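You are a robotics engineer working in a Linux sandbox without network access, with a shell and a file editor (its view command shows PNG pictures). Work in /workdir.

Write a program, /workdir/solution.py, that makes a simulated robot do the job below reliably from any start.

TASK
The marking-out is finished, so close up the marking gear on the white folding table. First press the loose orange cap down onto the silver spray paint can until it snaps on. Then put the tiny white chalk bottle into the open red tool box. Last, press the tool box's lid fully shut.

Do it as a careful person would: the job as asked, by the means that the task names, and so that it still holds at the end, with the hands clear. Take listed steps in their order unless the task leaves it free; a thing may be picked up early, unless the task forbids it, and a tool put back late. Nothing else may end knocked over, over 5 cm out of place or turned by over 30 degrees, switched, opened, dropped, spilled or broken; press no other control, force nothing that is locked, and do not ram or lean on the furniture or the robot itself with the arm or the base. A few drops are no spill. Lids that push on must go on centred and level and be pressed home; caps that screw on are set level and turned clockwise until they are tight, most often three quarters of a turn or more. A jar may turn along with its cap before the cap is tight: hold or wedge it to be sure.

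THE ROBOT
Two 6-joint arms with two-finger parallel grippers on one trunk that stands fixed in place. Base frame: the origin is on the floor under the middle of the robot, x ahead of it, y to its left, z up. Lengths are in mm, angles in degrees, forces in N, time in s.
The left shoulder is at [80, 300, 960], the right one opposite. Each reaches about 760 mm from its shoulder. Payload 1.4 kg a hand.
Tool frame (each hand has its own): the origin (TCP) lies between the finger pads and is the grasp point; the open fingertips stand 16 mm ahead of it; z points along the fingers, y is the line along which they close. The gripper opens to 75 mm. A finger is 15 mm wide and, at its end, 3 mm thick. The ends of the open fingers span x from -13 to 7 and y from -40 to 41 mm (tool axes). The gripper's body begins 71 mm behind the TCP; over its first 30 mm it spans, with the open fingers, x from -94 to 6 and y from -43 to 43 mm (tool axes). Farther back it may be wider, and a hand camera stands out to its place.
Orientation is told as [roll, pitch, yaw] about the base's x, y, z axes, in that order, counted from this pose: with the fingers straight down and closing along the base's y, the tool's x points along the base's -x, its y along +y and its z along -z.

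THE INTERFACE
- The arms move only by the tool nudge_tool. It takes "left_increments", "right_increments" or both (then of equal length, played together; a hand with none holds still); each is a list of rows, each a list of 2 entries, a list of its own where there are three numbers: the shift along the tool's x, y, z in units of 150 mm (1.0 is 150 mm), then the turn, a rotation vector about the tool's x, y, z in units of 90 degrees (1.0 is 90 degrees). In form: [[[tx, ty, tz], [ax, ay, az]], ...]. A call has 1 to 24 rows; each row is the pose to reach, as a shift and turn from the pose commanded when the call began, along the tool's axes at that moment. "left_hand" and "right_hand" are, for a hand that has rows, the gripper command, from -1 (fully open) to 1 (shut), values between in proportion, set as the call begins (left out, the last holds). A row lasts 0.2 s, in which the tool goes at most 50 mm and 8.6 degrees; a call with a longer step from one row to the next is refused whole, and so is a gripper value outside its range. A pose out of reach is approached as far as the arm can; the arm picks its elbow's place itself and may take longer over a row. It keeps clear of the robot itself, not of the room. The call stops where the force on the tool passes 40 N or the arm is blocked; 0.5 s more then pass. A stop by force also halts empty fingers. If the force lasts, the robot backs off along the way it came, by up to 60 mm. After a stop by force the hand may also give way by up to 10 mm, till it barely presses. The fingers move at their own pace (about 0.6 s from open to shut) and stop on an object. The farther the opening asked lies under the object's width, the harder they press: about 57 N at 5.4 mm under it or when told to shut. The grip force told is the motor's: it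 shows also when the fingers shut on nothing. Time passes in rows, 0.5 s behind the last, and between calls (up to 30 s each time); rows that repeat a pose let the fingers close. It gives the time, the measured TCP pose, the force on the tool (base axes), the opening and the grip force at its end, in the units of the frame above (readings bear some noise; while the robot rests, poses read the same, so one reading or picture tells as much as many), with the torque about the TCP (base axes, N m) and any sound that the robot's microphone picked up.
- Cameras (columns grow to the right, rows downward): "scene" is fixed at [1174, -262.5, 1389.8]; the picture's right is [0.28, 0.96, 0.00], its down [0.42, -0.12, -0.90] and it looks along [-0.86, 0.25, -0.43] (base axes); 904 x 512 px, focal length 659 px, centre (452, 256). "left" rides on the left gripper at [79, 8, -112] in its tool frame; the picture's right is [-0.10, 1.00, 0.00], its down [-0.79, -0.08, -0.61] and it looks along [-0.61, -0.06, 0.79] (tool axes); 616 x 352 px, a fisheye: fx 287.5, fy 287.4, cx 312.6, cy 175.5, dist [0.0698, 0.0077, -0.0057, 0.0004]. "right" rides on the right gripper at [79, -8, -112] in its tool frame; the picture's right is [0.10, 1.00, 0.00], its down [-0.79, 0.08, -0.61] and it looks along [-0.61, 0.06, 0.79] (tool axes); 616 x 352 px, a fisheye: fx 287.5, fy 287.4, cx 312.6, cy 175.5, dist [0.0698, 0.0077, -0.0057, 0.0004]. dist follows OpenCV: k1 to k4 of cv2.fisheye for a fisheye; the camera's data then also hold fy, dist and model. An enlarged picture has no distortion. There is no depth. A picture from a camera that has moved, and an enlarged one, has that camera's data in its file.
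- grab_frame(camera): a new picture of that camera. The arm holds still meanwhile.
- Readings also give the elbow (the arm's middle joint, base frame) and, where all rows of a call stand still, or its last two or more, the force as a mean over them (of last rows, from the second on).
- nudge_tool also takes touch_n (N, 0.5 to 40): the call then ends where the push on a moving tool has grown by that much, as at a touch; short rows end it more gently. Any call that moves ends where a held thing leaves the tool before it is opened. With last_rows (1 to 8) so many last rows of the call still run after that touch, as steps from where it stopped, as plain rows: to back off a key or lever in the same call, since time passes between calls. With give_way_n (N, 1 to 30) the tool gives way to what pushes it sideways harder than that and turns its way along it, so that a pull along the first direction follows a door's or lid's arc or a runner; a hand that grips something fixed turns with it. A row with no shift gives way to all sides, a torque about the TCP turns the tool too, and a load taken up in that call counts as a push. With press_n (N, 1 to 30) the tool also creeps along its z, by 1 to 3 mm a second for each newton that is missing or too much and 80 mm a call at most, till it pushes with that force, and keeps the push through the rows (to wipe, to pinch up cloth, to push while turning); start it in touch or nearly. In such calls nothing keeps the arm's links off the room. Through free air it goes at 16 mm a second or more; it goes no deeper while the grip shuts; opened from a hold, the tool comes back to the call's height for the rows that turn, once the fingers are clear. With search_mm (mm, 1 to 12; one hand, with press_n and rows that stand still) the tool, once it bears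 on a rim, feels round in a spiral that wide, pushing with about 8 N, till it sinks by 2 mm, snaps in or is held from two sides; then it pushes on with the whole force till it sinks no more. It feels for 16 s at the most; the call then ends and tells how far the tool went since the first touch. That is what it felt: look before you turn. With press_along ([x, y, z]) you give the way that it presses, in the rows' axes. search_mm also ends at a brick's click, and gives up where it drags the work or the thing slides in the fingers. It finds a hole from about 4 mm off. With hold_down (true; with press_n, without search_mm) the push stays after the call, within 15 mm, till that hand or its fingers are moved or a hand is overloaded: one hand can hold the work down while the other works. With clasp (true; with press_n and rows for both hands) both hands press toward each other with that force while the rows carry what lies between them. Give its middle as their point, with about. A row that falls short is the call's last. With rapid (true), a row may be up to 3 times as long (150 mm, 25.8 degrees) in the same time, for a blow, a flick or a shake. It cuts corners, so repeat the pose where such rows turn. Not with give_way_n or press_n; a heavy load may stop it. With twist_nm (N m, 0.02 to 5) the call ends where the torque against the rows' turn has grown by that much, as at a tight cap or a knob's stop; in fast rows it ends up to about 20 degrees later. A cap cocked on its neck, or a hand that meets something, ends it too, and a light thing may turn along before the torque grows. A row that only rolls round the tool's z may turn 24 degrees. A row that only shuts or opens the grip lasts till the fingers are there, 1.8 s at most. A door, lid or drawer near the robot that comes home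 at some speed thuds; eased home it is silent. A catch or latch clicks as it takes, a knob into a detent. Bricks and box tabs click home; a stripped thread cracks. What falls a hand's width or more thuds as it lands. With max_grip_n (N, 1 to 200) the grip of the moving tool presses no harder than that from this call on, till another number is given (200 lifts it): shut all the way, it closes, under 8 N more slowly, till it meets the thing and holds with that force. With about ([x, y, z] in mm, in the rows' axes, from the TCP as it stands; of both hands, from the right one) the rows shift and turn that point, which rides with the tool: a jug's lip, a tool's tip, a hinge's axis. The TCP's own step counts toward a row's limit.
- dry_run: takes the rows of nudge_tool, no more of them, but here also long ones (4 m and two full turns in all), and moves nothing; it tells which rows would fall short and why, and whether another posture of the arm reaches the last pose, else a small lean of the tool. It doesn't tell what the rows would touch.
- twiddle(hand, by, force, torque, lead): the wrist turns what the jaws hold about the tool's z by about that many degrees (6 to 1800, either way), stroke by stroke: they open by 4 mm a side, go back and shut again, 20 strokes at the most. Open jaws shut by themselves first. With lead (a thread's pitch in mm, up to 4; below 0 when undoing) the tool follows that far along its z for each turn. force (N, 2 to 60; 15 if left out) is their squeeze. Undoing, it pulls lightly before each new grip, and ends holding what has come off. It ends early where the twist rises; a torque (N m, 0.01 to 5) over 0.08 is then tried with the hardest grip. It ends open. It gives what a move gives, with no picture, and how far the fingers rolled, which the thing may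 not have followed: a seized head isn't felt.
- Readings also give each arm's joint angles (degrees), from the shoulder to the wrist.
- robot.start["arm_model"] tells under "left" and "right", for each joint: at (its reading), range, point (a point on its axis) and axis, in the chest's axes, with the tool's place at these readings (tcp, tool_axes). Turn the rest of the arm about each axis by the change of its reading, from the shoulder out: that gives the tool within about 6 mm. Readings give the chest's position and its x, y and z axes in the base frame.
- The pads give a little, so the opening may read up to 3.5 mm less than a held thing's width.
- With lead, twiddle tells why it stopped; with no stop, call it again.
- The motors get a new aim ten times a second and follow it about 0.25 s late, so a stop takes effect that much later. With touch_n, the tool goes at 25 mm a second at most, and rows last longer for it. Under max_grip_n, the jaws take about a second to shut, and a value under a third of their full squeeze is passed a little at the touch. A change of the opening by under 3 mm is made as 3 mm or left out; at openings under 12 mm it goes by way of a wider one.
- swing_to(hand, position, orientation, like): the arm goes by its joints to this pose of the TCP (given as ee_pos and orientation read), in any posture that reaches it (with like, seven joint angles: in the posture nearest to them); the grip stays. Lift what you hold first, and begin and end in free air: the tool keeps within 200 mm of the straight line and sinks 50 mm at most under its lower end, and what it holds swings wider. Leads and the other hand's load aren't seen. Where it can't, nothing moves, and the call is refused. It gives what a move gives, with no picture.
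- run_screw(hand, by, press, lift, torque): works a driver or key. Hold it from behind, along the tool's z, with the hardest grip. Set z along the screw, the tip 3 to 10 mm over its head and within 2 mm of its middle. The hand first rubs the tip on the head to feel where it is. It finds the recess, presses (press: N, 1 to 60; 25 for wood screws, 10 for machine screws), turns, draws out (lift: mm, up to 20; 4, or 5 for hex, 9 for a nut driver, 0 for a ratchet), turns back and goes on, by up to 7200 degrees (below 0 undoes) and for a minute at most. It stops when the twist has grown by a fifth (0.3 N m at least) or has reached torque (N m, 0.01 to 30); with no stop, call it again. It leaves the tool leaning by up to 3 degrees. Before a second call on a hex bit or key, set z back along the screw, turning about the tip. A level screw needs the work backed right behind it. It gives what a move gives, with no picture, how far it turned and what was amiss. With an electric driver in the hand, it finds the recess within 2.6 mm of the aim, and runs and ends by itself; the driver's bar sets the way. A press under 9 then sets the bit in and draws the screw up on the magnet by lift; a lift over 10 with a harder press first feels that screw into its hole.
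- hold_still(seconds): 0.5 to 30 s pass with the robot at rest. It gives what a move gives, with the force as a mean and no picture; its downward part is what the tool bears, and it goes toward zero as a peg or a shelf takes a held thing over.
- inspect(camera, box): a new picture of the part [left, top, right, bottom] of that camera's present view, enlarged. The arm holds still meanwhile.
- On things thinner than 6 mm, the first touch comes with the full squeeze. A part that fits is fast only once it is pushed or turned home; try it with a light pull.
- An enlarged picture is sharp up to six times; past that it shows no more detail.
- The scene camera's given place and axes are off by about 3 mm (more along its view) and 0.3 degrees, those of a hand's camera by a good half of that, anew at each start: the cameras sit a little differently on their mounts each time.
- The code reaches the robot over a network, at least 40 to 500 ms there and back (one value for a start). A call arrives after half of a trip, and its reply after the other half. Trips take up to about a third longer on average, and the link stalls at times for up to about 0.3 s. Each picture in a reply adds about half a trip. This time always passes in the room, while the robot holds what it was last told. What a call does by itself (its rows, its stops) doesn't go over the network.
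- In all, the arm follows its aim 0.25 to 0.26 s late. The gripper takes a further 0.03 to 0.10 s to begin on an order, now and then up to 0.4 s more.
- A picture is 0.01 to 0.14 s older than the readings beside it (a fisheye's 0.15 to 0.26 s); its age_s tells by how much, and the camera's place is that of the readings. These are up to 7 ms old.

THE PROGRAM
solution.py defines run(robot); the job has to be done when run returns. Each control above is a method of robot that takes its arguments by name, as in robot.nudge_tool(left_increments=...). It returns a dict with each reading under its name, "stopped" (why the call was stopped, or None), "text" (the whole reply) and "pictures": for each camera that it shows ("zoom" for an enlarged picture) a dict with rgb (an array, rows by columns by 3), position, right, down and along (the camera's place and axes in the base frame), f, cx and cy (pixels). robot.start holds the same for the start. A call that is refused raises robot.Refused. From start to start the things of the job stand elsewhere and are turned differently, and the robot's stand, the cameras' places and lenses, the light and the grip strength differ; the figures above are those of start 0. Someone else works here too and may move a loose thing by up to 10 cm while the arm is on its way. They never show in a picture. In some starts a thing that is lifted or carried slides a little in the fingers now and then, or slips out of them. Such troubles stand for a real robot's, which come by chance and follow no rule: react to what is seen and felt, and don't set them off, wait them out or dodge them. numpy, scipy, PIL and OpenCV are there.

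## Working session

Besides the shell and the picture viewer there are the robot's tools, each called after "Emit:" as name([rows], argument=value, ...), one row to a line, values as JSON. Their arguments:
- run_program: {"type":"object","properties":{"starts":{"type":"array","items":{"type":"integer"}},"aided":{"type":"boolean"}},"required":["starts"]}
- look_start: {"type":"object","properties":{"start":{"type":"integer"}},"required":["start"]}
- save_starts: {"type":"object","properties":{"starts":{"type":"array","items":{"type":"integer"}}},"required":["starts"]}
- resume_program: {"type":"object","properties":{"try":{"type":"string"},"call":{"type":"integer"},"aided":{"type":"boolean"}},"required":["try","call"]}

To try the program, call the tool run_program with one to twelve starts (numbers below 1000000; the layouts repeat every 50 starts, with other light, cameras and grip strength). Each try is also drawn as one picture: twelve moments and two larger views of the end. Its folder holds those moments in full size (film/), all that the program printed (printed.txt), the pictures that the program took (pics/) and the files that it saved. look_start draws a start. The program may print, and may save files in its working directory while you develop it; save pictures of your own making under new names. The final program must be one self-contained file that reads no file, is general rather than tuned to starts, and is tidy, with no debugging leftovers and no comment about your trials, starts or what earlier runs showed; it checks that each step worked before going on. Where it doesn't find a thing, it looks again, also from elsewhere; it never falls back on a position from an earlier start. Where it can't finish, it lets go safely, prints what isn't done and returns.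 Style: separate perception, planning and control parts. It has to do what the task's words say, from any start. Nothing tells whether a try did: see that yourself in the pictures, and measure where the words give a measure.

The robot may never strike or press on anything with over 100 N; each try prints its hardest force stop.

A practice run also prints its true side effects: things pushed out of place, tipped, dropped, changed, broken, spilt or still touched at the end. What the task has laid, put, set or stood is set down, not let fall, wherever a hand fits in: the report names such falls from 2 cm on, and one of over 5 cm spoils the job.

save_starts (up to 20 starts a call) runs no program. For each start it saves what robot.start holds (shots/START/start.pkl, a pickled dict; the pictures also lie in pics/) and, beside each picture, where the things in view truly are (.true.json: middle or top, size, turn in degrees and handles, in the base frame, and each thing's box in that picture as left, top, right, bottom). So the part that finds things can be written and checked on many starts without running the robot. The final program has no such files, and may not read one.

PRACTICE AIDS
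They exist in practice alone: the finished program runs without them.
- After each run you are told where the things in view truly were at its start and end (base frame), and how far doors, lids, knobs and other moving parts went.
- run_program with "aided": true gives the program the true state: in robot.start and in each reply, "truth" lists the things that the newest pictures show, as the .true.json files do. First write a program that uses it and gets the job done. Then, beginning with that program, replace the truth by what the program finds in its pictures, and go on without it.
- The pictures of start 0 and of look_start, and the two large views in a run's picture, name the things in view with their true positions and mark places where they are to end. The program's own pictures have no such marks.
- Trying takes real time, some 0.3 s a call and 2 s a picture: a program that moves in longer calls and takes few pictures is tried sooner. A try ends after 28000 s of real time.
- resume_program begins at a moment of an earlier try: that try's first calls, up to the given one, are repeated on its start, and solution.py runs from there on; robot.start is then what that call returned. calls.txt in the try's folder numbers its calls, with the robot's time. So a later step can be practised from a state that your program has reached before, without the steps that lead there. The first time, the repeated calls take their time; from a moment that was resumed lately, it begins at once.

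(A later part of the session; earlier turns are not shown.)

```bash
cd /workdir; sed -n 1,330p src/40_planning.py
```

```text
# =============================================================================================
# Planning
# =============================================================================================

TRAVEL_GAPS, NARROW_GAP = (22.0, 12.0, 6.0), 18.0
LIFT = 25.0
CAP_HOVER, CAPPING_ROOM = 54.0, 8.0
GOOD, HOPELESS = 20.0, -200.0  # merits of a plan: one that needs no bettering, and below which it cannot be done
CLUTTER_HEIGHT = 280.0
JAW_DEPTH = 55.0  # how far behind the tool's origin a thing may reach without meeting the palm
LINE_OF_SIGHT = unit(np.array([-79.0, 0, 112]))  # from a hand's camera to its fingertips, in the tool frame
JOINT_STIFFNESS = np.array([80.0, 80, 80, 10, 10, 10])  # N m per radian
TABLE = Solid.block((100, 1500), (-1500, 1500), (TABLE_Z - 300, TABLE_Z))
TRUNK_FRONT = 168.0
TRUNK = [Solid.block((-60, TRUNK_FRONT), (-460, 460), (772, 867)), Solid.block((-75, -20), (-28, 28), (849, 1700)),
         *(Solid(np.vstack([circle(52, 849, 12), circle(52, 1005, 12)]) + [80, y, 0]) for y in (-300, 300))]

# How to take a thing: where along its axis, how far short of that axis, the opening and the force;
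# and how far back and up the hand goes when it has let go.
Grip = collections.namedtuple("Grip", "height shallow opening force back up")
# How to work the lid: poses while it is gripped, then, opened to release, poses that lower it and leave.
LidPlan = collections.namedtuple("LidPlan", "opening force gripped release loose")


class Arm:
    """Kinematics of one arm, for many postures at once."""

    def __init__(self, model, chest):
        self.moving = [i for i, axis in enumerate(model["axis"]) if np.any(axis)]
        self.home = np.array(model["at"])[self.moving]
        self.points = carry(chest, np.array(model["point"])[self.moving])
        self.axes = unit(np.array(model["axis"])[self.moving] @ chest[:3, :3].T)
        self.tool = chest @ frame(model["tcp"], Rotation.from_matrix(np.array(model["tool_axes"]).T).as_matrix())
        self.limits = np.array(model["range"])[self.moving] + [7, -7]
        self.limits[2, 0] = 24  # the elbow stays short of its stretched-out singularity
        self.limits[4] += [10, -10]

    def calibrated(self, errors):
        """The arm as it truly is, given the errors in its six joints' readings and in its place."""
        arm = copy.copy(self)
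        arm.home, arm.points, arm.tool = self.home - errors[:6], self.points + errors[6:], shifted(self.tool, errors[6:])
        return arm

    def modes(self, posture):
        """How the tool shifts (mm) and turns (degrees) with each of those errors."""
        rates = self.rates(self.motions(posture), self.poses(posture)[:, :3, 3])[0] * np.repeat([np.pi / 180, 1], 3)
        return np.c_[rates.T, np.eye(6, 3)]

    def motions(self, postures):
        """How each link has moved from the home posture: an array of postures by links by 4 x 4."""
        postures = np.atleast_2d(postures)
        motion, motions = np.eye(4), []
        for joint, (point, axis) in enumerate(zip(self.points, self.axes)):
            step = np.tile(np.eye(4), (len(postures), 1, 1))
            step[:, :3, :3] = rotation(np.outer(postures[:, joint] - self.home[joint], axis))
            step[:, :3, 3] = point - step[:, :3, :3] @ point
            motion = motion @ step
            motions.append(motion)
        return np.stack(motions, axis=1)

    def poses(self, postures):
        return self.motions(postures)[:, -1] @ self.tool

    def rates(self, motions, places):
        """For each posture and joint, the shift of a place on the hand and its turn, per radian."""
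        axes = np.einsum("njab,jb->nja", motions[..., :3, :3], self.axes)
        points = np.einsum("njab,jb->nja", motions[..., :3, :3], self.points) + motions[..., :3, 3]
        return np.concatenate([np.cross(axes, places[:, None] - points), axes], axis=2)

    def give(self, postures, places, force):
        """The degrees by which the soft joints yield while the hand pushes with a force at a place."""
        levers = self.rates(self.motions(postures), np.atleast_2d(places))[..., :3] / 1000
        return np.degrees(levers @ force / JOINT_STIFFNESS)

    def solve(self, poses, seed=None):
        """Postures for tool poses, and by how much each falls short of its pose: 0 if it reaches it."""
        poses = np.reshape(poses, (-1, 4, 4))
        postures = np.zeros((len(poses), 6)) + ([0, 10, 100, 40, 90, 0] if seed is None else seed)
        if seed is None:
            turn = bearing((poses[:, :3, 3] - self.points[0]).T) - bearing(self.points[3] - self.points[0])
            postures[:, 0] = self.home[0] + turn * self.axes[0, 2]
        for _ in range(25):
            motions = self.motions(postures)
            now = motions[:, -1] @ self.tool
            miss = np.c_[poses[:, :3, 3] - now[:, :3, 3],
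                         3 * rotation_vector(poses[:, :3, :3] @ now[:, :3, :3].transpose(0, 2, 1))]
            if np.abs(miss).max() < 0.05:
                break
            rates = self.rates(motions, now[:, :3, 3]) * np.repeat([np.pi / 180, 3], 3)
            step = np.linalg.solve(rates @ rates.transpose(0, 2, 1) + 0.02 * np.eye(6), rates @ miss[..., None])[..., 0]
            step *= np.minimum(1, 25 / (np.abs(step).max(axis=1, keepdims=True) + 1e-9))
            postures = np.clip(postures + step, *self.limits.T)
        return postures, np.maximum(np.abs(miss).max(axis=1) - 0.5, 0)

    def slack(self, postures):
        """Degrees left before the nearest joint limit; those of a stretched elbow give little way and count less."""
        return np.minimum((postures - self.limits[:, 0]) * [1, 1, 0.4, 1, 1, 1], self.limits[:, 1] - postures).min(axis=-1)

    def limbs(self):
        """Balls (x, y, z, radius) that fill the links before the hand, at the home posture, by link."""
        shoulder, elbow, wrist = self.points[1:4]
        knee = elbow + 58 * unit(np.cross(wrist - elbow, self.axes[2])) + 14 * unit(wrist - elbow)
        return {1: np.c_[np.linspace(shoulder, elbow, 7)[4:], np.full(3, 44.0)],
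                2: np.c_[np.linspace(knee, wrist, 10), [46, 40, 37, 35, 35, 35, 35, 36, 40, 44]]}


def hand_balls(opening):
    """Balls (x, y, z, radius) that fill the hand, in the tool frame."""
    balls = []
    for side in (-1, 1):
        for z, rear, radius in ((13, -6, 2.5), (6, -11, 3), (-2, -18, 4), (-11, -27, 5.5), (-22, -36, 7),
                                (-35, -48, 9), (-49, -62, 11), (-61, -84, 12)):
            balls += [(x, side * (opening / 2 + radius), z, radius)
                      for x in np.linspace(rear, 7 - radius, 2 + int(-rear / (radius + 5)))]
    balls += [(x, y, -80, 20) for x in (-76, -44, -12) for y in (-27, 0, 27)]
    balls += [(-44, 0, z, 32) for z in (-115, -140, -165, -190, -212)]
    balls += [(-84, 0, -104, 15), (-95, 0, -168, 36), (-116, 0, -168, 36), (-110, 0, -185, 25)]
    balls += [(x, 0, -113, 9) for x in (-5, 10, 25, 40, 55)] + [(82, y, -115, 18) for y in (-8, 8)]
    return np.array(balls, float)


def clutter(box):
    """Places beside and behind the box that the cameras have not checked: the arms keep out of them."""
    x, y = box.state[:2]
    height = (TABLE_Z, TABLE_Z + CLUTTER_HEIGHT)
    return [Solid.block((x - 280, 1500), (-1500, y - BOX_HALF_WIDTH - 95), height),
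            Solid.block((x - 50, 1500), (y + BOX_HALF_WIDTH + 170, 1500), height),
            Solid.block((x + BOX_HALF_DEPTH + 30, 1500), (-1500, 1500), (TABLE_Z, TABLE_Z + BOX_HEIGHT))]


def unsurveyed(box):
    """Where the can may stand as long as it has not been found."""
    return Solid.block((165, box.state[0] - BOX_HALF_DEPTH - 10), (-400, 450), (TABLE_Z, TABLE_Z + CAN_HEIGHT))


def arm_balls(hand, posture):
    """The larger balls of an arm at a posture, in the base frame."""
    space = Space(hand.arm, hand_balls(hand.opening), [])
    return np.c_[space.centres(posture)[0], space.radii][space.radii >= 9]


class Space:
    """The room that one arm, with its load, has among placed solids and the other arm's balls."""

    def __init__(self, arm, hand, solids, balls=None):
        self.arm, self.others = arm, balls
        self.parts = {**arm.limbs(), 5: np.c_[carry(arm.tool, hand[:, :3]), hand[:, 3]]}
        self.radii = np.concatenate([part[:, 3] for part in self.parts.values()])
        self.planes = [(solid.planes @ inverse(pose)).astype(np.float32) for pose, solid in solids]
        self.random = np.random.default_rng(0)

    def centres(self, postures):
        motions = self.arm.motions(postures)
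        return np.concatenate([part[:, :3] @ motions[:, link, :3, :3].transpose(0, 2, 1) + motions[:, link, None, :3, 3]
                               for link, part in self.parts.items()], axis=1)

    def gaps(self, postures):
        """For each posture the least distance to anything."""
        centres = self.centres(postures)
        return np.concatenate([self.ball_gaps(centres[first:first + 40]).min(axis=1)
                               for first in range(0, len(centres), 40)])

    def ball_gaps(self, centres):
        flat = np.ascontiguousarray(centres.reshape(-1, 3).T, np.float32)
        nearest = np.full(flat.shape[1], 200.0, np.float32)
        for planes in self.planes:
            nearest = np.minimum(nearest, (planes[:, :3] @ flat + planes[:, 3:]).max(axis=0))
        if self.others is not None:
            places = self.others[:, :3].astype(np.float32)
            squares = (places ** 2).sum(axis=1)[:, None] - 2 * places @ flat + (flat ** 2).sum(axis=0)
            nearest = np.minimum(nearest, (np.sqrt(np.abs(squares)) - self.others[:, 3:] - 15).min(axis=0))
        return nearest.reshape(len(centres), -1) - self.radii

    def line(self, one, other, spacing=8.0):
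        """Postures from one to the other, so close together that no ball moves farther than the spacing."""
        centres = self.centres(np.linspace(one, other, 4))
        length = np.linalg.norm(np.diff(centres, axis=0), axis=2).max(axis=1).sum()
        return np.linspace(one, other, 2 + int(length / spacing))

    def route(self, start, goal, gap, rounds=1200):
        """Corner postures of a free way, or None. Near a tight start or goal less room is asked for."""
        ends = self.centres([start, goal])
        end_gaps = self.gaps([start, goal])[:, None] - 1.5

        def free_part(one, other):
            postures = self.line(one, other)
            for first in range(0, len(postures), 12):
                centres = self.centres(postures[first:first + 12])
                asked = (end_gaps + 0.15 * np.linalg.norm(centres[:, None] - ends, axis=3)).min(axis=1)
                blocked = (self.ball_gaps(centres) < np.minimum(asked, gap)).any(axis=1)
                if blocked.any():
                    return postures[:first + blocked.argmax()]
            return postures

        def joins(one, other):
            part = free_part(one, other)
            return len(part) > 0 and np.allclose(part[-1], other)

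        def grow(tree, target):
            way = min(tree, key=lambda w: np.linalg.norm((w[-1] - target) * [2, 2, 1.5, 1, 0.7, 0.5]))
            part = free_part(way[-1], target)
            if len(part) < 3:
                return None
            tree.append(way + [part[-1]])
            return tree[-1]

        if joins(start, goal):
            return [start, goal]
        trees = [[start]], [[goal]]
        for attempt in range(rounds):
            near, far = trees[attempt % 2], trees[1 - attempt % 2]
            out = grow(near, self.somewhere_near(near[self.random.integers(len(near))][-1]))
            back = out and grow(far, out[-1])
            if back and np.allclose(back[-1], out[-1]):
                way = out + back[-2::-1]
                return self.straightened(way[::-1] if attempt % 2 else way, joins)
        return None

    def somewhere_near(self, posture):
        """A posture picked at random: the joints turned, or the tool moved, mostly upward."""
        size = self.random.choice([0.1, 0.3, 1.0])
        if self.random.random() < 0.5:
            return np.clip(posture + size * self.random.normal(0, [10, 15, 20, 30, 20, 20]), *self.arm.limits.T)
        pose = self.arm.poses(posture)[0]
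        pose = frame(pose[:3, 3] + size * self.random.normal([-10, 0, 70], 70),
                     rotation(size * self.random.normal(0, 15, 3)) @ pose[:3, :3])
        return self.arm.solve(pose, posture)[0][0]

    @staticmethod
    def straightened(way, joins):
        """Drop the corners that are not needed and pull the others in."""
        for share in (1, 0.5, 1, 0.3):
            i = 1
            while i < len(way) - 1:
                inner = way[i] + share * ((way[i - 1] + way[i + 1]) / 2 - way[i])
                if joins(way[i - 1], inner) and joins(inner, way[i + 1]):
                    way[i:i + 1] = [] if share == 1 else [inner]
                    i -= share == 1
                i += 1
        return way


def backed(pose, distance):
    return pose @ frame([0, 0, -distance])


def raised(pose, height):
    return shifted(pose, height * UP)


def retreated(pose, grip):
    return raised(backed(pose, grip.back), grip.up)


def bettered(rate, options, play, rounds=12):
    """The best merit and option: of those given, and, until one is good, of ever closer variants of the best."""
    random = np.random.default_rng(0)
    for share in 0.8 ** np.arange(rounds):
        merits = rate(options)
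        best = options[np.argsort(-merits)[:12]]
        if merits.max() > GOOD:
            break
        options = np.vstack([best, np.repeat(best, 10, axis=0) + random.normal(0, share * play, (10 * len(best), len(play)))])
    return merits.max(), best[0]


class Goals:
    """Poses at which a thing may be set down, lowered from the hover height and spun by so many degrees at most.

    Those in which it stands upright are preferred by the given merit. The arm needs the least gap there.
    """

    play = np.array([0, 6.0])

    def __init__(self, poses, hover=LIFT, spin=180, upright=0, least_gap=3.0):
        self.poses = np.reshape(poses, (-1, 4, 4))
        self.hover, self.spin, self.upright, self.least_gap = hover, spin, upright, least_gap

    def options(self):
        """Rows that each stand for a way to set the thing down: a pose's number, and a spin about its axis."""
        spins = [spin for spin in range(-180, 180, 15) if abs(spin) <= self.spin]
        options = list(itertools.product(range(len(self.poses)), spins))
        return np.pad(np.array(options, float).reshape(-1, 2), ((0, 0), (0, len(self.play) - 2)))

    def chosen(self, options):
        """The thing's pose for each of the options, and what that costs in merit."""
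        poses = self.poses[options[:, 0].astype(int)]
        poses[:, :3, :3] = poses[:, :3, :3] @ rotation(np.outer(np.clip(options[:, 1], -self.spin, self.spin), UP))
        return poses, self.upright * (1 - poses[:, 2, 2])


class BoxFloor(Goals):
    """Anywhere on the box's floor. Where room is short, the thing may be let go leaning, or a little above it.

    Even if it topples, its middle then sinks by the most fall only.
    """

    play = np.array([0, 8.0, 18, 18, 6, 6, 7])

    def __init__(self, box, thing, most_fall):
        middles = carry(box.pose, lattice((-50, 50, 3), (-130, 130, 5), (BOX_FLOOR, BOX_FLOOR, 1)))
        poses = [one.pose for one in thing.lying()[::2]] if thing.on_its_side else [type(thing)(0, 0).pose]
        super().__init__([shifted(pose, middle - TABLE_Z * UP - pose[:3, 2] * [1, 1, 0] * thing.height / 2)
                          for middle in middles for pose in poses])
        self.box, self.thing, self.most_fall = box, thing, most_fall

    def chosen(self, options):
        poses, _ = super().chosen(options)
        shifts, leans = (np.c_[options[:, first:first + 2], np.zeros(len(poses))] for first in (2, 4))
        middles = poses[:, :3, 3] + poses[:, :3, 2] * self.thing.height / 2 + shifts
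        poses[:, :3, :3] = rotation(leans) @ poses[:, :3, :3]
        extents = self.thing.extents(poses[:, :3, 2] @ self.box.pose[:3, :3])
        heights = np.clip(self.most_fall + self.thing.radius - extents[:, 2], 0, np.abs(options[:, 6]))
        middles[:, 2] = TABLE_Z + BOX_FLOOR + extents[:, 2] + heights
        poses[:, :3, 3] = middles - poses[:, :3, 2] * self.thing.height / 2
        reaches = np.abs(carry(inverse(self.box.pose), middles)) + extents
        excess = (reaches[:, :2] - [BOX_HALF_DEPTH - 14, BOX_HALF_WIDTH - 14]).max(axis=1)
        return poses, (0.2 * np.linalg.norm(leans, axis=1) + 0.15 * heights + 0.3 * np.maximum(heights - 12, 0)
                       + (excess > 0) * (excess - 2 * HOPELESS))


class Planner:
    """Chooses poses and ways for one hand. Plans assume that the other arm is parked; ways take it as it is."""

    def __init__(self, scene, hand, other):
        self.scene, self.hand, self.other = scene, hand, other
        self.side = np.sign(hand.arm.points[0, 1])

    def parking(self, side=None):
        side = side or self.side
```

```bash
cd /workdir; sed -n 331,640p src/40_planning.py
```

```text
        return aimed([260, side * 325, 1065], -side * 15, 32)

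    def space(self, things=None, opening=None, present=False, wary=True):
        """The room among the things. The present room has the other arm as it is and the hand's load."""
        scene, other = self.scene, self.other
        fixed = [TABLE, *TRUNK]
        if wary:
            fixed += clutter(scene.box) + ([unsurveyed(scene.box)] if scene.can in scene.lost else [])
        solids = [(np.eye(4), solid) for solid in fixed]
        solids += [part for thing in (self.others() if things is None else things) for part in thing.obstacles()]
        posture = other.posture if present else other.arm.solve(self.parking(-self.side))[0]
        balls = hand_balls(self.hand.opening if opening is None else opening)
        if present and self.hand.grasp is not None:
            balls = np.vstack([balls, scene.held.skin(self.hand.grasp)])
        return Space(self.hand.arm, balls, solids, arm_balls(other, posture))

    def others(self, *things):
        """The obstacles besides the given things. A lost box still counts where it was."""
        return [thing for thing in dict.fromkeys([self.scene.box, *self.scene.standing()]) if thing not in things]

    def rated(self, spaces, tracks, least_gap=3.0):
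        """The merit of each track of poses, each pose in its own space; the more hopeless the more is amiss.

        Room and slack in the joints count for it, and nearness to a pose that has given trouble against it.
        """
        tracks = np.asarray(tracks)
        gaps, slacks, merits = np.full((3, len(tracks)), 40.0)
        alive, postures = np.arange(len(tracks)), None
        for index, space in enumerate(spaces):
            if len(alive):
                postures, misses = space.arm.solve(tracks[alive, index], postures)
                gaps[alive] = np.minimum(gaps[alive], space.gaps(postures))
                slacks[alive] = np.minimum(slacks[alive], space.arm.slack(postures))
                amiss = misses + np.maximum(least_gap - gaps[alive], 0)
                merits[alive] = HOPELESS - amiss - 5 * (len(spaces) - index)
                alive, postures = alive[amiss == 0], postures[amiss == 0]
        merits[alive] = 25 * -np.expm1(-gaps[alive] / 10) + 14 * -np.expm1(-slacks[alive] / 6)
        for pose in self.hand.shunned:
            unlike = (((tracks - pose)[..., :3, :] / [0.5, 0.5, 0.5, 60]) ** 2).sum(axis=(2, 3))
            merits -= 12 * np.exp(-unlike.min(axis=1))
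        return merits

    def way(self, goal):
        """Tool poses along a free way to the goal, as a roomy leg and the narrow one that may follow; or None."""
        space, start = self.space(present=True), self.hand.posture
        postures, misses = space.arm.solve(goal)
        for gap in () if misses[0] else TRAVEL_GAPS:
            corners = space.route(start, postures[0], gap)
            if corners:
                postures = np.vstack([space.line(a, b, 20)[1:] for a, b in zip(corners, corners[1:])])
                roomy = np.flatnonzero(space.gaps(postures) > NARROW_GAP)
                return np.split(space.arm.poses(postures), [roomy[-1] + 1 if len(roomy) else len(postures)])
        return None

    def rise(self):
        """A pose above all that stands on the table, reached in a straight line; None if the box is in the way."""
        start = self.hand.pose
        space = self.space(present=True, wary=False)
        height = max(TABLE_Z + CAN_HEIGHT + 65 - start[2, 3], 0)
        across = np.cross(start[:3, 3] - self.hand.arm.points[0], UP)
        ends = [raised(frame(start[:3, 3], rotation(lean * unit(across)) @ start[:3, :3]), height)
                for lean in range(0, 50, 10)]
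        tracks = [[between(start, end, share) for share in np.linspace(0.2, 1, 5)] for end in ends]
        merits = self.rated([space] * 5, tracks, min(space.gaps(self.hand.posture)[0] - 2, 15)) - 2 * np.arange(len(ends))
        return ends[merits.argmax()] if merits.max() > HOPELESS else None

    def lift(self):
        """The pose in which the hand has a gripped thing off the table: straight up, or drawn back from an overhang."""
        start, backs = self.hand.pose, np.arange(0, 40, 12)
        ends = np.array([raised(backed(start, back), LIFT - back / 4 + back * start[2, 2]) for back in backs])
        return ends[self.rated([self.space(present=True)], ends[:, None]).argmax()]

    def lookout(self, points, weights):
        """The pose from which the hand's camera sees most of the weighted points, and how well it sees each."""
        places = lattice((200, 480, 5), (self.side * 140, self.side * 320, 3), (1010, 1110, 3))
        poses = np.array([aimed(place, -self.side * turn, lean)
                          for place in places for turn in (0, 25, 50) for lean in (5, 20, 35)])
        space = self.space(present=True)
        postures, misses = space.arm.solve(poses)
        poses = poses[(misses == 0) & (space.gaps(postures) > 35)]
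        screens = [part for thing in self.scene.standing() for part in thing.obstacles()]
        camera, tool = self.hand.first_view, self.hand.first_pose
        sights = []
        for pose in poses:
            eye = carry(pose @ inverse(tool), camera.assumed[:3, 3])
            clear = sample(camera.clear, camera.pixels(carry(tool @ inverse(pose), points))[None], cv2.BORDER_CONSTANT)
            nearness = np.minimum(1, 380 / np.linalg.norm(points - eye, axis=1))
            sights.append(clear[0] * nearness * ~behind(eye, points, screens, 0))
        if not sights:
            return None, 0 * weights
        best = np.argmax(np.array(sights) @ weights)
        return poses[best], sights[best]

    def softness(self, poses):
        """What poses lose where a joint would yield too far under a push downward."""
        postures = self.hand.arm.solve(poses)[0]
        return np.maximum(np.abs(self.hand.arm.give(postures, poses[:, :3, 3], -15 * UP)).max(axis=1) - 12, 0)

    def awkwardness(self, poses):
        """What poses lose for an unsuitable lean, for pointing across the arm, and for a steep view of the work."""
        outward = unit((poses[:, :3, 3] - self.hand.arm.points[0]) * [1, 1, 0])
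        lean = np.degrees(np.arccos(np.clip(-poses[:, 2, 2], -1, 1)))
        sight = np.degrees(np.arccos(np.clip(-poses[:, 2, :3] @ LINE_OF_SIGHT, -1, 1)))
        return (0.12 * np.abs(lean - 25) + 4 * np.abs((poses[:, :3, 1] * outward).sum(axis=1))
                + 0.25 * np.maximum(50 - sight, 0))

    def picks(self, thing, grip):
        """Merits and poses of grasps round a thing's axis: the best for each span of leans, best first."""
        first = bearing(thing.axis) if thing.on_its_side else 0.0
        grasps = {lean: backed(aimed(grip.height * UP, 0, lean), grip.shallow) for lean in range(-180, 180, 5)}
        leans = np.array([lean for lean, grasp in grasps.items() if thing.skin(inverse(grasp))[:, 2].min() > -JAW_DEPTH])
        spins = np.array([thing.pose @ frame(axes=rotation((first + spin) * UP)) for spin in range(0, 360, 5)])
        poses = (spins[:, None] @ [grasps[lean] for lean in leans]).reshape(-1, 4, 4)
        leans, poses = np.tile(leans // 10, len(spins))[handy(poses)], poses[handy(poses)]
        tracks = np.stack([poses, backed(poses, 35), backed(poses, 70)], axis=1)
        merits = self.rated([self.space(self.others(thing), grip.opening)] * 3, tracks) - self.awkwardness(poses)
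        order = np.argsort(-merits)
        return [(merits[i], poses[i]) for i in order[np.sort(np.unique(leans[order], return_index=True)[1])]]

    def place(self, thing, grip, grasp, goals):
        """The merit, tool pose and goal of the best way to lower a thing, held with a grasp, and let go of it."""
        spaces = [self.space(self.others(thing), grip.opening)] * 4
        least_gap = goals.least_gap - 3 * (thing is self.scene.held)  # a plan leaves a margin for the grasp's error

        def rate(options):
            resting, costs = goals.chosen(options)
            poses = resting @ inverse(grasp)
            tracks = [poses, raised(poses, goals.hover / 2), raised(poses, goals.hover), retreated(poses, grip)]
            merits = self.rated(spaces, np.stack(tracks, axis=1), least_gap) - self.awkwardness(poses) - costs
            return merits - self.softness(poses) if goals.hover == CAP_HOVER else merits

        options = goals.options()
        options = options[handy(goals.chosen(options)[0] @ inverse(grasp))]
        if not len(options):
            return HOPELESS, None, None
        merit, option = bettered(rate, options, goals.play)
        goal = goals.chosen(option[None])[0][0]
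        return merit, goal @ inverse(grasp), goal

    def transfer(self, thing, grip, goals):
        """The merit, grip and grasp pose of the best way to take a thing to one of the goals."""
        best = HOPELESS, grip, None
        for merit, pose in self.picks(thing, grip):
            if merit > best[0]:
                merits = merit, self.place(thing, grip, inverse(pose) @ thing.pose, goals)[0]
                merit = min(merits) - 0.3 * max(GOOD - max(merits), 0)
                best = (merit, grip, pose) if merit > best[0] else best
        return best

    def box_at(self, angle):
        return ToolBox(*self.scene.box.state[:3], angle)

    def lid_spaces(self, angles, opening):
        """Spaces for a hand that works the lid: without the lid, and at the last angle without the box."""
        box = self.box_at(0)
        box.hulls = [(link, solid) for link, solid in box.hulls if link == 0]
        others = self.others(self.scene.box)
        with_body, without = self.space([*others, box], opening), self.space(others, opening)
        return [with_body if angle > 20 else without for angle in angles]

    def pinch_lid(self):
        """Pinch a side wall of the lid, draw it past its balance, and lower it as it leans on the inner finger.

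        At first the hand turns ahead of the lid, so that the pinch helps and the box is not dragged along.
        """
        heading = self.scene.box.state[2]
        held, leaning = (LID_OPEN, 93, 81, 69, 58), (50, 38, 26, 15, 6)
        lids = {angle: self.box_at(angle).links()[1] for angle in held + leaning}
        options = list(itertools.product((-1, 1), (-6, 0, 6), (60, 68, 76, 84), (90, 98), (-20, 0, 20), (55, 65, 75)))
        tracks = []
        for side, turn, first, middle, last_turn, last in options:
            wall = side * (BOX_HALF_WIDTH - 3)
            track = [aimed(carry(lids[angle], [50 - LID_LENGTH, wall, 0]), heading + turn,
                           np.interp(angle, (58, 81, LID_OPEN), (90, middle, first))) for angle in held]
            for angle in leaning:
                share = np.interp(angle, (leaning[-1], leaning[0]), (1, 0))
                from_tip = np.interp(angle, (6, 40, 58), (13, 31, 38))
                lip = carry(lids[angle], [-LID_LENGTH, wall, 0])
                track.append(aimed(lip, heading + turn + share * (last_turn - turn), 87 + share * (last - 87))
                             @ frame([8 + 0.84 * from_tip, 0, from_tip - 16]))
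            tracks.append([backed(track[0], 60), *track, shifted(track[-1], rotation([0, 0, heading]) @ [-38, 0, 0])])
        merits = self.rated(self.lid_spaces([LID_OPEN, *held, *leaning, 0], 40), tracks, 6.0)
        merits -= [abs(turn) + 0.4 * max(30 + first - middle, 0) + 0.1 * abs(last_turn) + 0.2 * (75 - last)
                   for _, turn, first, middle, last_turn, last in options]
        track = tracks[merits.argmax()]
        return merits.max(), LidPlan(40, 2.5, track[1:2 + len(held)], 25, track[2 + len(held):])

    def take_handle(self):
        """Take the lid by its handle and lead it down."""
        heading = self.scene.box.state[2] + 180
        angles = (LID_OPEN, 92, 79, 66, 53, 40, 27, 15, 4)
        lids = [self.box_at(angle).links()[1] for angle in angles]
        options = list(itertools.product((-40, 0, 40), (-90, 90), (-20, 0, 20), (70, 80, 90, 100), (15, 25, 35, 45)))
        tracks = []
        for along, roll, slant, first, last in options:
            leans = np.interp(angles, (0, 50, LID_OPEN), (last, max(50, last + 10), first))
            track = [backed(aimed(carry(lid, HANDLE + [0, along, 0]), heading, lean, roll)
                            @ frame(axes=rotation([0, slant, 0])), 8) for lid, lean in zip(lids, leans)]
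            tracks.append([backed(track[0], 50), *track, backed(track[-1], 40)])
        merits = self.rated(self.lid_spaces([LID_OPEN, *angles, 0], 45), tracks, 6.0)
        merits -= [0.15 * abs(slant) + 0.2 * (LID_OPEN - first + last) for _, _, slant, first, last in options]
        track = tracks[merits.argmax()]
        return merits.max(), LidPlan(45, 8.0, track[1:-1], 45, track[-1:])

    def press(self, points, under):
        """The merit and pose for bearing with shut fingertips on one of the points, the first ones preferred."""
        outward = bearing(np.mean(points, axis=0) - self.hand.arm.points[0])
        options = list(itertools.product(range(len(points)), (-40, 0, 40), (15, 25, 35, 45, 55)))
        poses = np.array([aimed(points[i], outward + turn, lean) @ frame(-FINGERTIP) for i, turn, lean in options])
        spaces = [self.space(self.others(*under), 0), self.space(opening=0)]
        merits = self.rated(spaces, np.stack([poses, raised(poses, 35)], axis=1), 8.0)
        merits -= self.awkwardness(poses) + self.softness(poses) + [0.5 * i for i, _, _ in options]
        return merits.max(), poses[merits.argmax()]


def handy(poses):
    """Which tool poses close their fingers about level, and do not come from below."""
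    slants = np.abs(poses[:, 2, 1])
    return (poses[:, 2, 2] < 0.1) & (slants < slants.min(initial=1) + 0.15)


def grips_for(thing):
    """The ways to take a thing, the surest first."""
    if isinstance(thing, Bottle):
        return ([Grip(36, 9, 55, 15, 44, 0)] if thing.on_its_side else
                [Grip(42, 0, 55, 15, 44, 0), Grip(67, 3, 44, 15, 0, LIFT), Grip(67, 10, 36, 15, 0, LIFT)])
    return [Grip(38 if isinstance(thing, Cap) else 145, 0, FULL_OPENING, 40, 60, 0)]


def seat(can):
    """The pose of the cap when it is home on the can."""
    return raised(can.pose, CAN_SHOULDER)


def sits_true(cap, can):
    """Whether the cap lies on the can so level and centred that it need only be pressed."""
    return np.linalg.norm(cap.foot - seat(can)[:3, 3]) < 10 and np.linalg.norm(cap.axis - UP) < 0.12


def free_room(thing, others):
    """The room that an upright thing has from the others and from the robot's trunk."""
    return min(thing.room(thing.pose, others), thing.foot[0] - TRUNK_FRONT - thing.radius)


def capping_room(scene, can):
    """The room that the cap has on its way down onto the can."""
    return min(scene.cap.room(raised(seat(can), height), [scene.box]) for height in (0, CAP_HOVER))


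def can_spots(scene):
    """The roomiest places for capping the can, among those nearest to where it stood."""
    others = [thing for thing in scene.standing() if thing is not scene.can]
    for distance in (38, 75, 110):
        cans = [Can(*(scene.home(scene.can) + shift)[:2]) for shift in circle(distance, 0, 16)]
        cans = [can for can in cans if free_room(can, others) > 10 and capping_room(scene, can) > CAPPING_ROOM + 4]
        if cans:
            break
    return Goals([can.pose for can in sorted(cans, key=lambda can: -capping_room(scene, can))[:3]], spin=10)


def home_spots(scene, thing):
    """Places at and close round where a thing stood."""
    places = np.vstack([[0, 0, 0], circle(20, 0, 6)]) + scene.home(thing)
    return Goals([type(thing)(*place[:2]).pose for place in places], spin=10)


def former_spot(scene):
    """Where the held thing was taken from, however narrow it is there."""
    return Goals(scene.held_from, spin=10, least_gap=-12.0)


def table_spots(scene, thing):
    """The roomiest places for the cap or the bottle near where it stood: upright, or else on its side."""
    kind, others = type(thing), [other for other in scene.standing() if other is not thing]
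    places = np.vstack([[0, 0, 0], circle(50, 0, 8), circle(110, 0, 12)]) + scene.home(thing) * [1, 1, 0]
    places = sorted(places, key=lambda place: -min(free_room(kind(*place[:2]), others), 75))
    poses = [one.pose for one in [kind(0, 0), *kind.lying()]]
    return Goals([shifted(pose, place - pose[:3, 2] * [1, 1, 0] * thing.height / 2)
                  for place in places[:2] for pose in poses], upright=50)


def search_points(scene):
    """Places where a small thing may be, each weighted by how much it matters to see it."""
    low, high = scene.zone()
    points = lattice((low[0], high[0], 11), (low[1], high[1], 14), (TABLE_Z + 35, TABLE_Z + 35, 1))
    x, y = scene.box.state[:2]
    weights = np.where(points[:, 0] < x - BOX_HALF_DEPTH, 1.0, 0.25) * np.exp(-((points[:, 1] - y - 60) / 310) ** 2)
    for thing in scene.lost & scene.fallen:
        weights += 3 * np.exp(-(((points - thing.foot)[:, :2] / 170) ** 2).sum(axis=1))
    return points, weights


def lid_spots(box):
    """Places on the shut lid to press on, far from the hinge first."""
    lid = ToolBox(*box.state[:3], 0).links()[1]
    return carry(lid, [(x, y, LID_DEPTH) for x in (-180, -140) for y in (-60, 60, -130, 130) if x < -150 or abs(y) > 99]
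                 + [(-100, y, LID_DEPTH) for y in (-140, 140)])


def holding(pose, grasp, goal):
    """The tool pose nearest to the given one that has a thing, held with this grasp, on the goal's foot and axis."""
    axis, wanted = (pose @ grasp)[:3, 2], goal[:3, 2]
    swing = np.cross(axis, wanted)
    axes = rotation(unit(swing) * np.degrees(np.arctan2(np.linalg.norm(swing), axis @ wanted))) @ pose[:3, :3]
    return frame(goal[:3, 3] - axes @ grasp[:3, 3], axes)
```

```bash
cd /workdir; cat src/50_control.py
```

```text
# =============================================================================================
# Control
# =============================================================================================

class Trouble(Exception):
    """A step did not go as planned."""


class Link:
    """The robot, with its latest readings and all the sounds heard so far."""

    def __init__(self, robot):
        self.robot, self.readings, self.sounds = robot, robot.start, ""

    def call(self, name, **arguments):
        try:
            reply = getattr(self.robot, name)(**arguments)
        except self.robot.Refused as refusal:
            raise Trouble(f"{name} was refused: {refusal}") from None
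        if "left_ee_pos" in reply:
            self.readings = reply
        self.sounds += str(reply.get("heard") or "")
        return reply

    def picture(self, camera):
        return self.call("grab_frame", camera=camera)["pictures"][camera]


class Hand:
    """One arm. Its poses are true ones: the readings corrected by what its camera has shown of their errors."""

    STILL = [[0, 0, 0], [0, 0, 0]]
    MOST_ROWS = 24

    def __init__(self, link, side):
        start = link.robot.start
        self.link, self.side = link, side
        self.stated_arm = Arm(start["arm_model"][side], frame(start["chest position"], np.array(start["chest axes"]).T))
        self.calibration = Calibration([1.0, 1.0, 1.0, 2.5, 2.0, 4.0, 8, 8, 8], [0.2, 0.2, 0.2, 0.5, 0.5, 0.7, 1, 1, 1])
        self.command = self.stated_pose
        self.grasp = self.grip = None
        self.load, self.shunned = 0.0, []
        self.first_pose, self.last_posture = self.pose, self.posture
        self.first_view = self.view(start["pictures"][side])

    def reading(self, name):
        return self.link.readings[f"{self.side}_{name}"]

    @property
    def arm(self):
        return self.stated_arm.calibrated(self.calibration.errors)

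    @property
    def misplacement(self):
        """The motion from the stated to the true tool pose."""
        return self.arm.poses(self.posture)[0] @ inverse(self.stated_arm.poses(self.posture)[0])

    def commands(self, poses, force, lever=(0, 0, 0)):
        """What to command for true poses at which the hand pushes with a force at a point of the tool frame."""
        poses = np.asarray(poses)
        postures = self.arm.solve(poses)[0]
        strained = postures + self.arm.give(postures, poses[:, :3, :3] @ lever + poses[:, :3, 3], force)
        return self.stated_arm.poses(strained) @ inverse(self.arm.poses(postures)) @ poses

    @property
    def stated_pose(self):
        angles = Rotation.from_euler("xyz", self.reading("orientation"), degrees=True)
        return frame(self.reading("ee_pos"), angles.as_matrix() @ FINGERS_DOWN)

    @property
    def pose(self):
        return self.misplacement @ self.stated_pose

    @property
    def posture(self):
        return np.array(self.reading("joint angles"))[self.stated_arm.moving]

    @property
    def opening(self):
        return self.reading("grip_width")

    def trouble(self, what, pose=None):
        """A trouble to raise. Later plans keep away from the pose at which it came."""
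        self.shunned.append(self.pose if pose is None else pose)
        return Trouble(f"the {self.side} hand {what}")

    def view(self, picture=None, balls=np.zeros((0, 4))):
        """A view from the hand's camera. The farther the joints have turned since the last, the less sure is its place."""
        picture = picture or self.link.picture(self.side)
        self.calibration.loosen(min(np.abs(self.posture - self.last_posture).max() / 10, 4))
        pose, self.last_posture = self.pose, self.posture
        return View(picture, self.calibration, self.misplacement, pose[:3, 3], self.arm.modes(self.posture),
                    [(pose, solid) for solid in gripper_solids(self.opening)], balls)

    def nudge(self, rows, **options):
        return self.link.call("nudge_tool", **{f"{self.side}_increments": rows}, **options)

    def steer(self, commands, step):
        """Lead the commanded pose through poses at step mm a row. Raises Trouble if the arm stops early."""
        way = [self.command, *commands]
        spans = np.array([apart(one, other) for one, other in zip(way, way[1:])])
        ends = np.r_[0, np.cumsum(np.maximum(spans[:, 0] / step, spans[:, 1] / min(7.0, step / 2)) + 1e-6)]
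        count = int(np.ceil(ends[-1]))
        places = np.interp(np.arange(1, count + 1) * ends[-1] / count, ends, np.arange(len(way))) - 1e-9
        targets = np.array([between(way[int(p)], way[int(p) + 1], p % 1) for p in places])
        for first in range(0, count, self.MOST_ROWS):
            batch = targets[first:first + self.MOST_ROWS]
            rows = [[(s[:3, 3] / 150).tolist(), (rotation_vector(s[:3, :3]) / 90).tolist()]
                    for s in inverse(self.command) @ batch]
            reply = self.nudge(rows)
            stopped = reply["stopped"] or ("out of reach" if "out of reach" in reply["text"] else None)
            self.command = self.stated_pose if stopped else batch[-1]
            if stopped:
                raise self.trouble(f"was stopped: {stopped}")

    def follow(self, poses, step=30.0):
        self.steer(self.commands(poses, self.load * UP), step)

    def settle(self, target, within=1.0, tries=4):
        """Work off what the joints' friction leaves between the hand and its target."""
        for _ in range(tries):
            across, upright = np.split(np.abs(target[:3, 3] - self.pose[:3, 3]), [2])
            if max(np.linalg.norm(across), upright[0] / 2, apart(self.pose, target)[1] / 1.5) < within:
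                return
            if apart(self.command, self.commands([self.pose], self.load * UP)[0])[0] > 42:
                self.follow([self.pose], 15.0)
                raise self.trouble("is held up by something")
            self.steer([self.command @ between(np.eye(4), inverse(self.pose) @ target, 0.8)], 15.0)

    def go(self, target, step=8.0):
        self.follow([target], step)
        self.settle(target)

    def press(self, pose, lever, sound, least, most):
        """Push straight down at a point of the tool frame, ever harder, with the least force at least and until the sound.

        The push ends early if the arm stops, or sinks with nothing under it. Returns whether the sound was heard.
        """
        aim = pose.copy()
        with contextlib.suppress(Trouble):
            for force in np.arange(2.0, most + 1, 3.0):
                self.steer(self.commands([aim], -force * UP, lever), 12.0)
                aim[:2, 3] += 0.7 * (pose[:2, 3] - self.pose[:2, 3])
                DBG("press", force, self.pose[:3, 3] - pose[:3, 3], self.link.sounds)
                if (sound in self.link.sounds and force >= least) or self.pose[2, 3] < pose[2, 3] - 9:
                    break
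        self.follow([raised(pose, self.pose[2, 3] - pose[2, 3])], 8.0)
        return sound in self.link.sounds

    def set_opening(self, opening, force=200):
        command = float(np.clip(1 - 2 * opening / FULL_OPENING, -1, 1))
        self.nudge([self.STILL], max_grip_n=force, **{f"{self.side}_hand": command})
```

```bash
cd /workdir; cat src/60_job.py
```

```text
# =============================================================================================
# The job
# =============================================================================================

class Job:
    """The three steps. Each may be begun again after a trouble, from whatever state the things are in."""

    ATTEMPTS = 6

    def __init__(self, robot):
        self.link, self.scene = Link(robot), Scene()
        self.hands = [Hand(self.link, side) for side in ("left", "right")]
        self.planners = {hand: Planner(self.scene, hand, self.other(hand)) for hand in self.hands}
        self.fixed = Calibration([3, 3, 3, 0.3, 0.3, 0.3], [0.3, 0.3, 0.3, 0.03, 0.03, 0.03])
        self.lid_touched = False

    def other(self, hand):
        return self.hands[1 - self.hands.index(hand)]

    @property
    def carrier(self):
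        return next((hand for hand in self.hands if hand.grasp is not None), None)

    # ---- Looking ----

    def hand_view(self, hand, picture=None):
        other = self.other(hand)
        return hand.view(picture, arm_balls(other, other.posture))

    def fixed_view(self, picture=None):
        """A view from the fixed camera, enlarged to the part of the table that matters."""
        balls = np.vstack([arm_balls(hand, hand.posture) for hand in self.hands])
        if picture is None:
            box = working_window(self.fixed_view(self.link.robot.start["pictures"]["scene"]), self.scene)
            picture = self.link.call("inspect", camera="scene", box=box)["pictures"]["zoom"]
        place, (shift, turn) = np.array(picture["position"]), np.split(self.fixed.errors, 2)
        return View(picture, self.fixed, frame(shift) @ turned_about(place, turn), place + shift, np.eye(6), balls=balls)

    def all_views(self):
        hand = self.carrier
        if hand is not None:
            self.check_hold(hand)
            self.scene.held.put(hand.pose @ hand.grasp)
        return [self.fixed_view(), *(self.hand_view(hand) for hand in self.hands)]

    def learn(self, views):
        """Correct the hands' poses, and the grasp of a held thing, from views that have been aligned."""
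        scene, hand = self.scene, self.carrier
        if hand is not None:
            own = views[1 + self.hands.index(hand)]
            scene.held.put(own.correction() @ hand.pose @ hand.grasp)
            if scene.measure_held(own, views):
                hand.grasp = holding(hand.grasp, np.eye(4), inverse(own.correction() @ hand.pose) @ scene.held.pose)
        for view in views:
            if agreement(view, scene.standing(), scene.carried()) > 0.3:
                view.calibration.learn(view)

    def observe(self, play):
        """Take views with all cameras and bring the scene up to date. Returns them, and the things that moved."""
        views = self.all_views()
        if self.lid_touched:
            self.scene.measure_lid(views)
        return views, self.scene.update(views, play)

    def look(self):
        """Correct all that is known, and make sure that the things are where they were."""
        views, moved = self.observe(2.0)
        self.learn(views)
        if moved:
            raise Trouble(f"the {moved[0].name} is not where it was")

    def survey(self, *needed):
        """Look over the table from ever new places until the box, the can and the needed things are found."""
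        scene = self.scene
        points, weights = search_points(scene)
        for _ in range(4):
            for hand in self.hands:
                self.rise(hand)
            for hand in self.hands:
                pose, sight = self.planners[hand].lookout(points, weights)
                if pose is not None:
                    self.travel(hand, pose)
                weights = weights * (1 - 0.85 * sight)
            views, _ = self.observe(6.0)
            for thing in scene.things:
                if thing in scene.lost:
                    scene.seek(thing, views)
            scene.orient_cap(views)
            self.learn(views)
            missing = scene.lost.intersection([scene.box, scene.can, *needed])
            if not missing:
                return
        raise Trouble("not found: " + ", ".join(thing.name for thing in missing))

    def need(self, thing):
        if self.scene.lost.intersection([self.scene.box, self.scene.can, thing]):
            self.survey(thing)

    def find_box(self):
        """Find the box before the arms go anywhere. For another look the hands only draw back a little."""
        scene, pictures = self.scene, self.link.robot.start["pictures"]
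        for _ in range(4):
            views = [self.fixed_view(pictures["scene"]),
                     *(self.hand_view(hand, pictures[hand.side]) for hand in self.hands)]
            scene.seek_box(views)
            if scene.box not in scene.lost:
                self.learn(views)
                return
            for hand in self.hands:
                hand.follow([backed(hand.pose, 30)], 10.0)
            pictures = {camera: self.link.picture(camera) for camera in ("scene", "left", "right")}
        raise Trouble("not found: tool box")

    # ---- Moving ----

    def travel(self, hand, goal):
        way = self.planners[hand].way(goal)
        if way is None:
            raise hand.trouble("has no free way", goal)
        roomy, narrow = way
        hand.follow(roomy)
        if len(narrow):
            hand.settle(roomy[-1], 2.0, 1)
            self.look()
            hand.follow(narrow, 12.0)
        hand.settle(goal, 2.0, 1)

    def rise(self, hand):
        pose = self.planners[hand].rise()
        if pose is not None and apart(pose, hand.pose)[0] > 10:
            hand.follow([pose], 20.0)

    def park(self, hand):
        pose = self.planners[hand].parking()
        if apart(pose, hand.pose)[0] > 25:
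            self.travel(hand, pose)

    def best_hand(self, *plans):
        """The hand whose planner gives the plan of most merit, and the rest of that plan; None if neither can.

        Further kinds of plan are tried only as long as none has been good.
        """
        most, best = HOPELESS, None
        for plan in plans:
            for hand, planner in self.planners.items() if most < GOOD else ():
                merit, *rest = plan(planner)
                DBG("plan", hand.side, [round(float(merit), 1)], rest)
                if merit > most:
                    most, best = merit, (hand, *rest)
        return best

    # ---- Handling ----

    def check_hold(self, hand):
        thing = self.scene.held
        if hand.opening < 0.8 * thing.radius:
            thing.put(hand.pose @ hand.grasp)
            self.scene.held, hand.grasp, hand.load = None, None, 0.0
            self.scene.lose(thing)
            raise Trouble(f"the {thing.name} is not in the fingers")

    def pick_up(self, thing, goals):
        """Take a thing in a way that lets it be lowered onto one of the goals. Returns whether there is one."""
        plan = self.best_hand(*(functools.partial(Planner.transfer, thing=thing, grip=grip, goals=goals)
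                                for grip in grips_for(thing)))
        if plan is None:
            return False
        hand, grip, pose = plan
        relative = inverse(thing.pose) @ pose
        self.park(self.other(hand))
        hand.set_opening(grip.opening)
        self.travel(hand, backed(pose, 70))
        for distance in (35, 0):
            self.look()
            hand.go(backed(thing.pose @ relative, distance))
        hand.set_opening(0, grip.force)
        self.scene.take(thing)
        hand.grasp, hand.grip, hand.load = inverse(hand.pose) @ thing.pose, grip, thing.weight
        self.check_hold(hand)
        hand.follow([self.planners[hand].lift()], 8.0)
        self.look()
        return True

    def bring(self, support, goals):
        """Bring the held thing to just above one of the goals, which go with the support if it is seen to be off.

        Returns the tool pose that has it on the goal, or None if the hand cannot get it there as it is held.
        """
        hand = self.carrier
        merit, pose, goal = self.planners[hand].place(self.scene.held, hand.grip, hand.grasp, goals)
        DBG("place", round(merit, 1), goal)
        if merit <= HOPELESS:
            return None
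        relative = inverse(support.pose) @ goal
        self.park(self.other(hand))
        self.travel(hand, raised(pose, goals.hover))
        self.look()
        return self.lower(hand, pose, support, relative, goals.hover)

    def lower(self, hand, pose, support, relative, hover):
        """Come down from the hover height with the held thing true over its place on the support."""
        for height in (hover / 2, 6.0):
            pose = holding(pose, hand.grasp, support.pose @ relative)
            hand.go(raised(pose, height), 6.0)
            self.look()
        return holding(pose, hand.grasp, support.pose @ relative)

    def release(self, hand):
        """Open the fingers and draw them back from a thing that rests on something."""
        self.check_hold(hand)
        self.scene.held.put(hand.pose @ hand.grasp)
        self.scene.held = hand.grasp = None
        hand.set_opening(hand.grip.opening)
        hand.follow([retreated(hand.pose, hand.grip)], 10.0)

    def set_down(self, goals):
        """Set the held thing down on one of the goals, on the table or in the box. Returns whether there is a way."""
        hand, thing = self.carrier, self.scene.held
        pose = self.bring(self.scene.box, goals)
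        if pose is None:
            return False
        hand.load = 0.0
        hand.follow([raised(pose, -3.0)], 3.0)
        resting = pose @ hand.grasp
        self.release(hand)
        thing.put(resting)
        self.look()
        return True

    def put_back(self):
        """Set the held thing down on the table where it can be taken anew."""
        scene, thing = self.scene, self.scene.held
        if thing is scene.can or not self.set_down(table_spots(scene, thing)):
            self.set_down(former_spot(scene))

    def set_aside(self):
        """Put the held thing back, and begin the step again."""
        name = self.scene.held.name
        self.put_back()
        raise Trouble(f"the {name} could not be brought to its place as it was held")

    def move(self, thing, goals):
        """Take a thing, unless it is held, and set it down on one of the goals. Returns whether there is a way."""
        taken = thing is self.scene.held or self.pick_up(thing, goals)
        if taken and not self.set_down(goals):
            self.set_aside()
        return taken

    def press_on(self, thing, points, sound, least):
        """Press with the shut fingertips on one of the points of a thing. Returns whether the sound was heard."""
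        plan = self.best_hand(lambda planner: planner.press(points, [thing]))
        if plan is None:
            raise Trouble(f"there is no way to press on the {thing.name}")
        hand, pose = plan
        relative = inverse(thing.pose) @ pose
        self.park(self.other(hand))
        hand.set_opening(0, 20)
        self.travel(hand, raised(pose, 35))
        self.look()
        pose = thing.pose @ relative
        hand.go(raised(pose, 6))
        heard = hand.press(pose, FINGERTIP, sound, least, 32)
        hand.follow([raised(pose, 35)], 10.0)
        return heard

    # ---- The steps ----

    def fetch_cap(self):
        """Take the cap so that it can go on the can. If need be, first stand them up or move them into the open."""
        scene = self.scene
        order = can, cap = scene.can, scene.cap
        for _ in range(5):
            ready = can.upright and scene.held is not can and capping_room(scene, can) > CAPPING_ROOM
            if ready and cap.upright and self.pick_up(cap, Goals(seat(can), CAP_HOVER)):
                return
            for thing in [can] if scene.held is can or not can.upright else order if cap.upright else [cap]:
                if self.move(thing, can_spots(scene) if thing is can else table_spots(scene, cap)):
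                    order = (cap, can) if thing is can else (can, cap)
                    break
            else:
                break
            self.survey(cap)
        raise Trouble("there is no way to bring the cap onto the can")

    def seat_cap(self):
        """Centre the held cap over the can and press it down. If it does not snap, leave it seated for the fingertips."""
        scene, hand = self.scene, self.carrier
        roomy = capping_room(scene, scene.can) > CAPPING_ROOM
        pose = self.bring(scene.can, Goals(seat(scene.can), CAP_HOVER)) if roomy else None
        if pose is None:
            self.set_aside()
        hand.settle(raised(pose, 5.0), 0.7, 10)
        if not hand.press(pose, (0, 0, 0), "snap", 0, 26):
            hand.go(self.lower(hand, pose, scene.can, inverse(scene.can.pose) @ seat(scene.can), CAP_HOVER))
        self.release(hand)

    @property
    def cap_snapped(self):
        return self.link.sounds.rfind("snap") > self.link.sounds.rfind("pop")

    def cap_can(self):
        scene = self.scene
        if not self.cap_snapped:
            self.need(scene.cap)
            if scene.held is not scene.cap and sits_true(scene.cap, scene.can):
                self.press_on(scene.cap, [scene.cap.foot + CAP_HEIGHT * UP], "snap", 0)
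            else:
                if scene.held is not scene.cap:
                    self.fetch_cap()
                self.seat_cap()
        if not self.cap_snapped:
            raise Trouble("the cap did not snap on")
        if scene.cap in scene.things:
            scene.join_cap_and_can()
        self.look()

    @property
    def bottle_stowed(self):
        return self.scene.held is not self.scene.bottle and self.scene.box.contains(self.scene.bottle)

    def stow_bottle(self):
        """Set the bottle down in the box, by way of a roomier place if need be."""
        scene = self.scene
        box, bottle = scene.box, scene.bottle
        try:
            self.need(bottle)
        except Trouble:
            if not self.bottle_stowed:
                raise
            print("The bottle left the fingers over the box and is nowhere in sight: it is taken to lie behind a wall.")
        if not self.bottle_stowed and not self.move(bottle, BoxFloor(box, bottle, 30)):
            self.move(bottle, table_spots(scene, bottle))
            if not any(self.move(bottle, BoxFloor(box, bottle, most_fall)) for most_fall in (30, 44)):
                raise Trouble("there is no way to bring the bottle into the box")
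        if not self.bottle_stowed:
            raise Trouble("the bottle is not in the box")
        scene.forget(bottle)

    def lower_lid(self):
        box = self.scene.box
        plan = self.best_hand(Planner.pinch_lid, Planner.take_handle)
        if plan is None:
            raise Trouble("there is no way to take hold of the lid")
        hand, plan = plan
        gripped, loose = inverse(box.pose) @ plan.gripped, inverse(box.pose) @ plan.loose
        self.park(self.other(hand))
        hand.set_opening(plan.opening)
        self.travel(hand, backed(plan.gripped[0], 50))
        self.look()
        self.lid_touched = True
        try:
            hand.go(box.pose @ gripped[0])
            hand.set_opening(0, plan.force)
            if hand.opening < 2:
                raise hand.trouble("missed the lid")
            hand.follow(box.pose @ gripped[1:3], 5.0)
            self.observe(2.0)
            hand.follow(box.pose @ gripped[3:], 6.0)
            hand.set_opening(plan.release)
            hand.follow(box.pose @ loose, 6.0)
        except Trouble:
            hand.set_opening(plan.opening)
            hand.follow([backed(hand.pose, 50)], 6.0)
            raise
        box.angle = 0.0
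        self.rise(hand)

    def shut_lid(self):
        scene = self.scene
        if scene.box.angle > 20:
            self.lower_lid()
            self.look()
            if scene.box.angle > 20:
                raise Trouble("the lid is still open")
        caught = self.press_on(scene.box, lid_spots(scene.box), "click", 14)
        self.look()
        if scene.box.angle > (4 if caught else 1.5):
            raise Trouble("the lid is not fully shut")

    def return_can(self):
        """If the can had to be taken far from its place to be capped, put it back."""
        scene, can = self.scene, self.scene.can
        away = scene.held is can or np.linalg.norm(can.foot - scene.home(can)) > 44
        if away and not self.move(can, home_spots(scene, can)):
            raise Trouble("there is no way to bring the can back")

    def persist(self, step):
        """Do a step; after a trouble look at everything again and go on from there."""
        for attempt in range(self.ATTEMPTS):
            try:
                if attempt:
                    self.survey()
                return step()
            except Trouble as trouble:
                print(f"{step.__name__}: {trouble}")
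                self.take_stock()
        raise Trouble("it went wrong too often")

    def take_stock(self):
        """After a trouble: note a thing that has left the fingers, let go of a cap that is fast on the can, and look."""
        with contextlib.suppress(Trouble):
            if self.carrier is not None:
                self.check_hold(self.carrier)
            if self.scene.held is self.scene.cap and self.cap_snapped:
                self.release(self.carrier)
        with contextlib.suppress(Trouble):
            self.look()

    def clear_away(self):
        """Set down what is still held, and take both hands away from the things."""
        self.scene.forget(*self.scene.lost - {self.scene.box})
        for _ in range(3):
            with contextlib.suppress(Trouble):
                if self.scene.held is not None:
                    self.put_back()
        for hand in self.hands:
            with contextlib.suppress(Trouble):
                self.rise(hand)
                self.park(hand)


def run(robot):
    job = Job(robot)
    steps = [("press the cap onto the can", job.cap_can),
             ("put the chalk bottle into the tool box", job.stow_bottle),
             ("press the lid shut", job.shut_lid),
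             ("leave the can in its place", job.return_can)]
    try:
        job.find_box()
        while steps:
            job.persist(steps[0][1])
            steps.pop(0)
    except Trouble as trouble:
        print(f"Stopped: {trouble}. Not done: {'; '.join(step[0] for step in steps)}.")
    job.clear_away()
```

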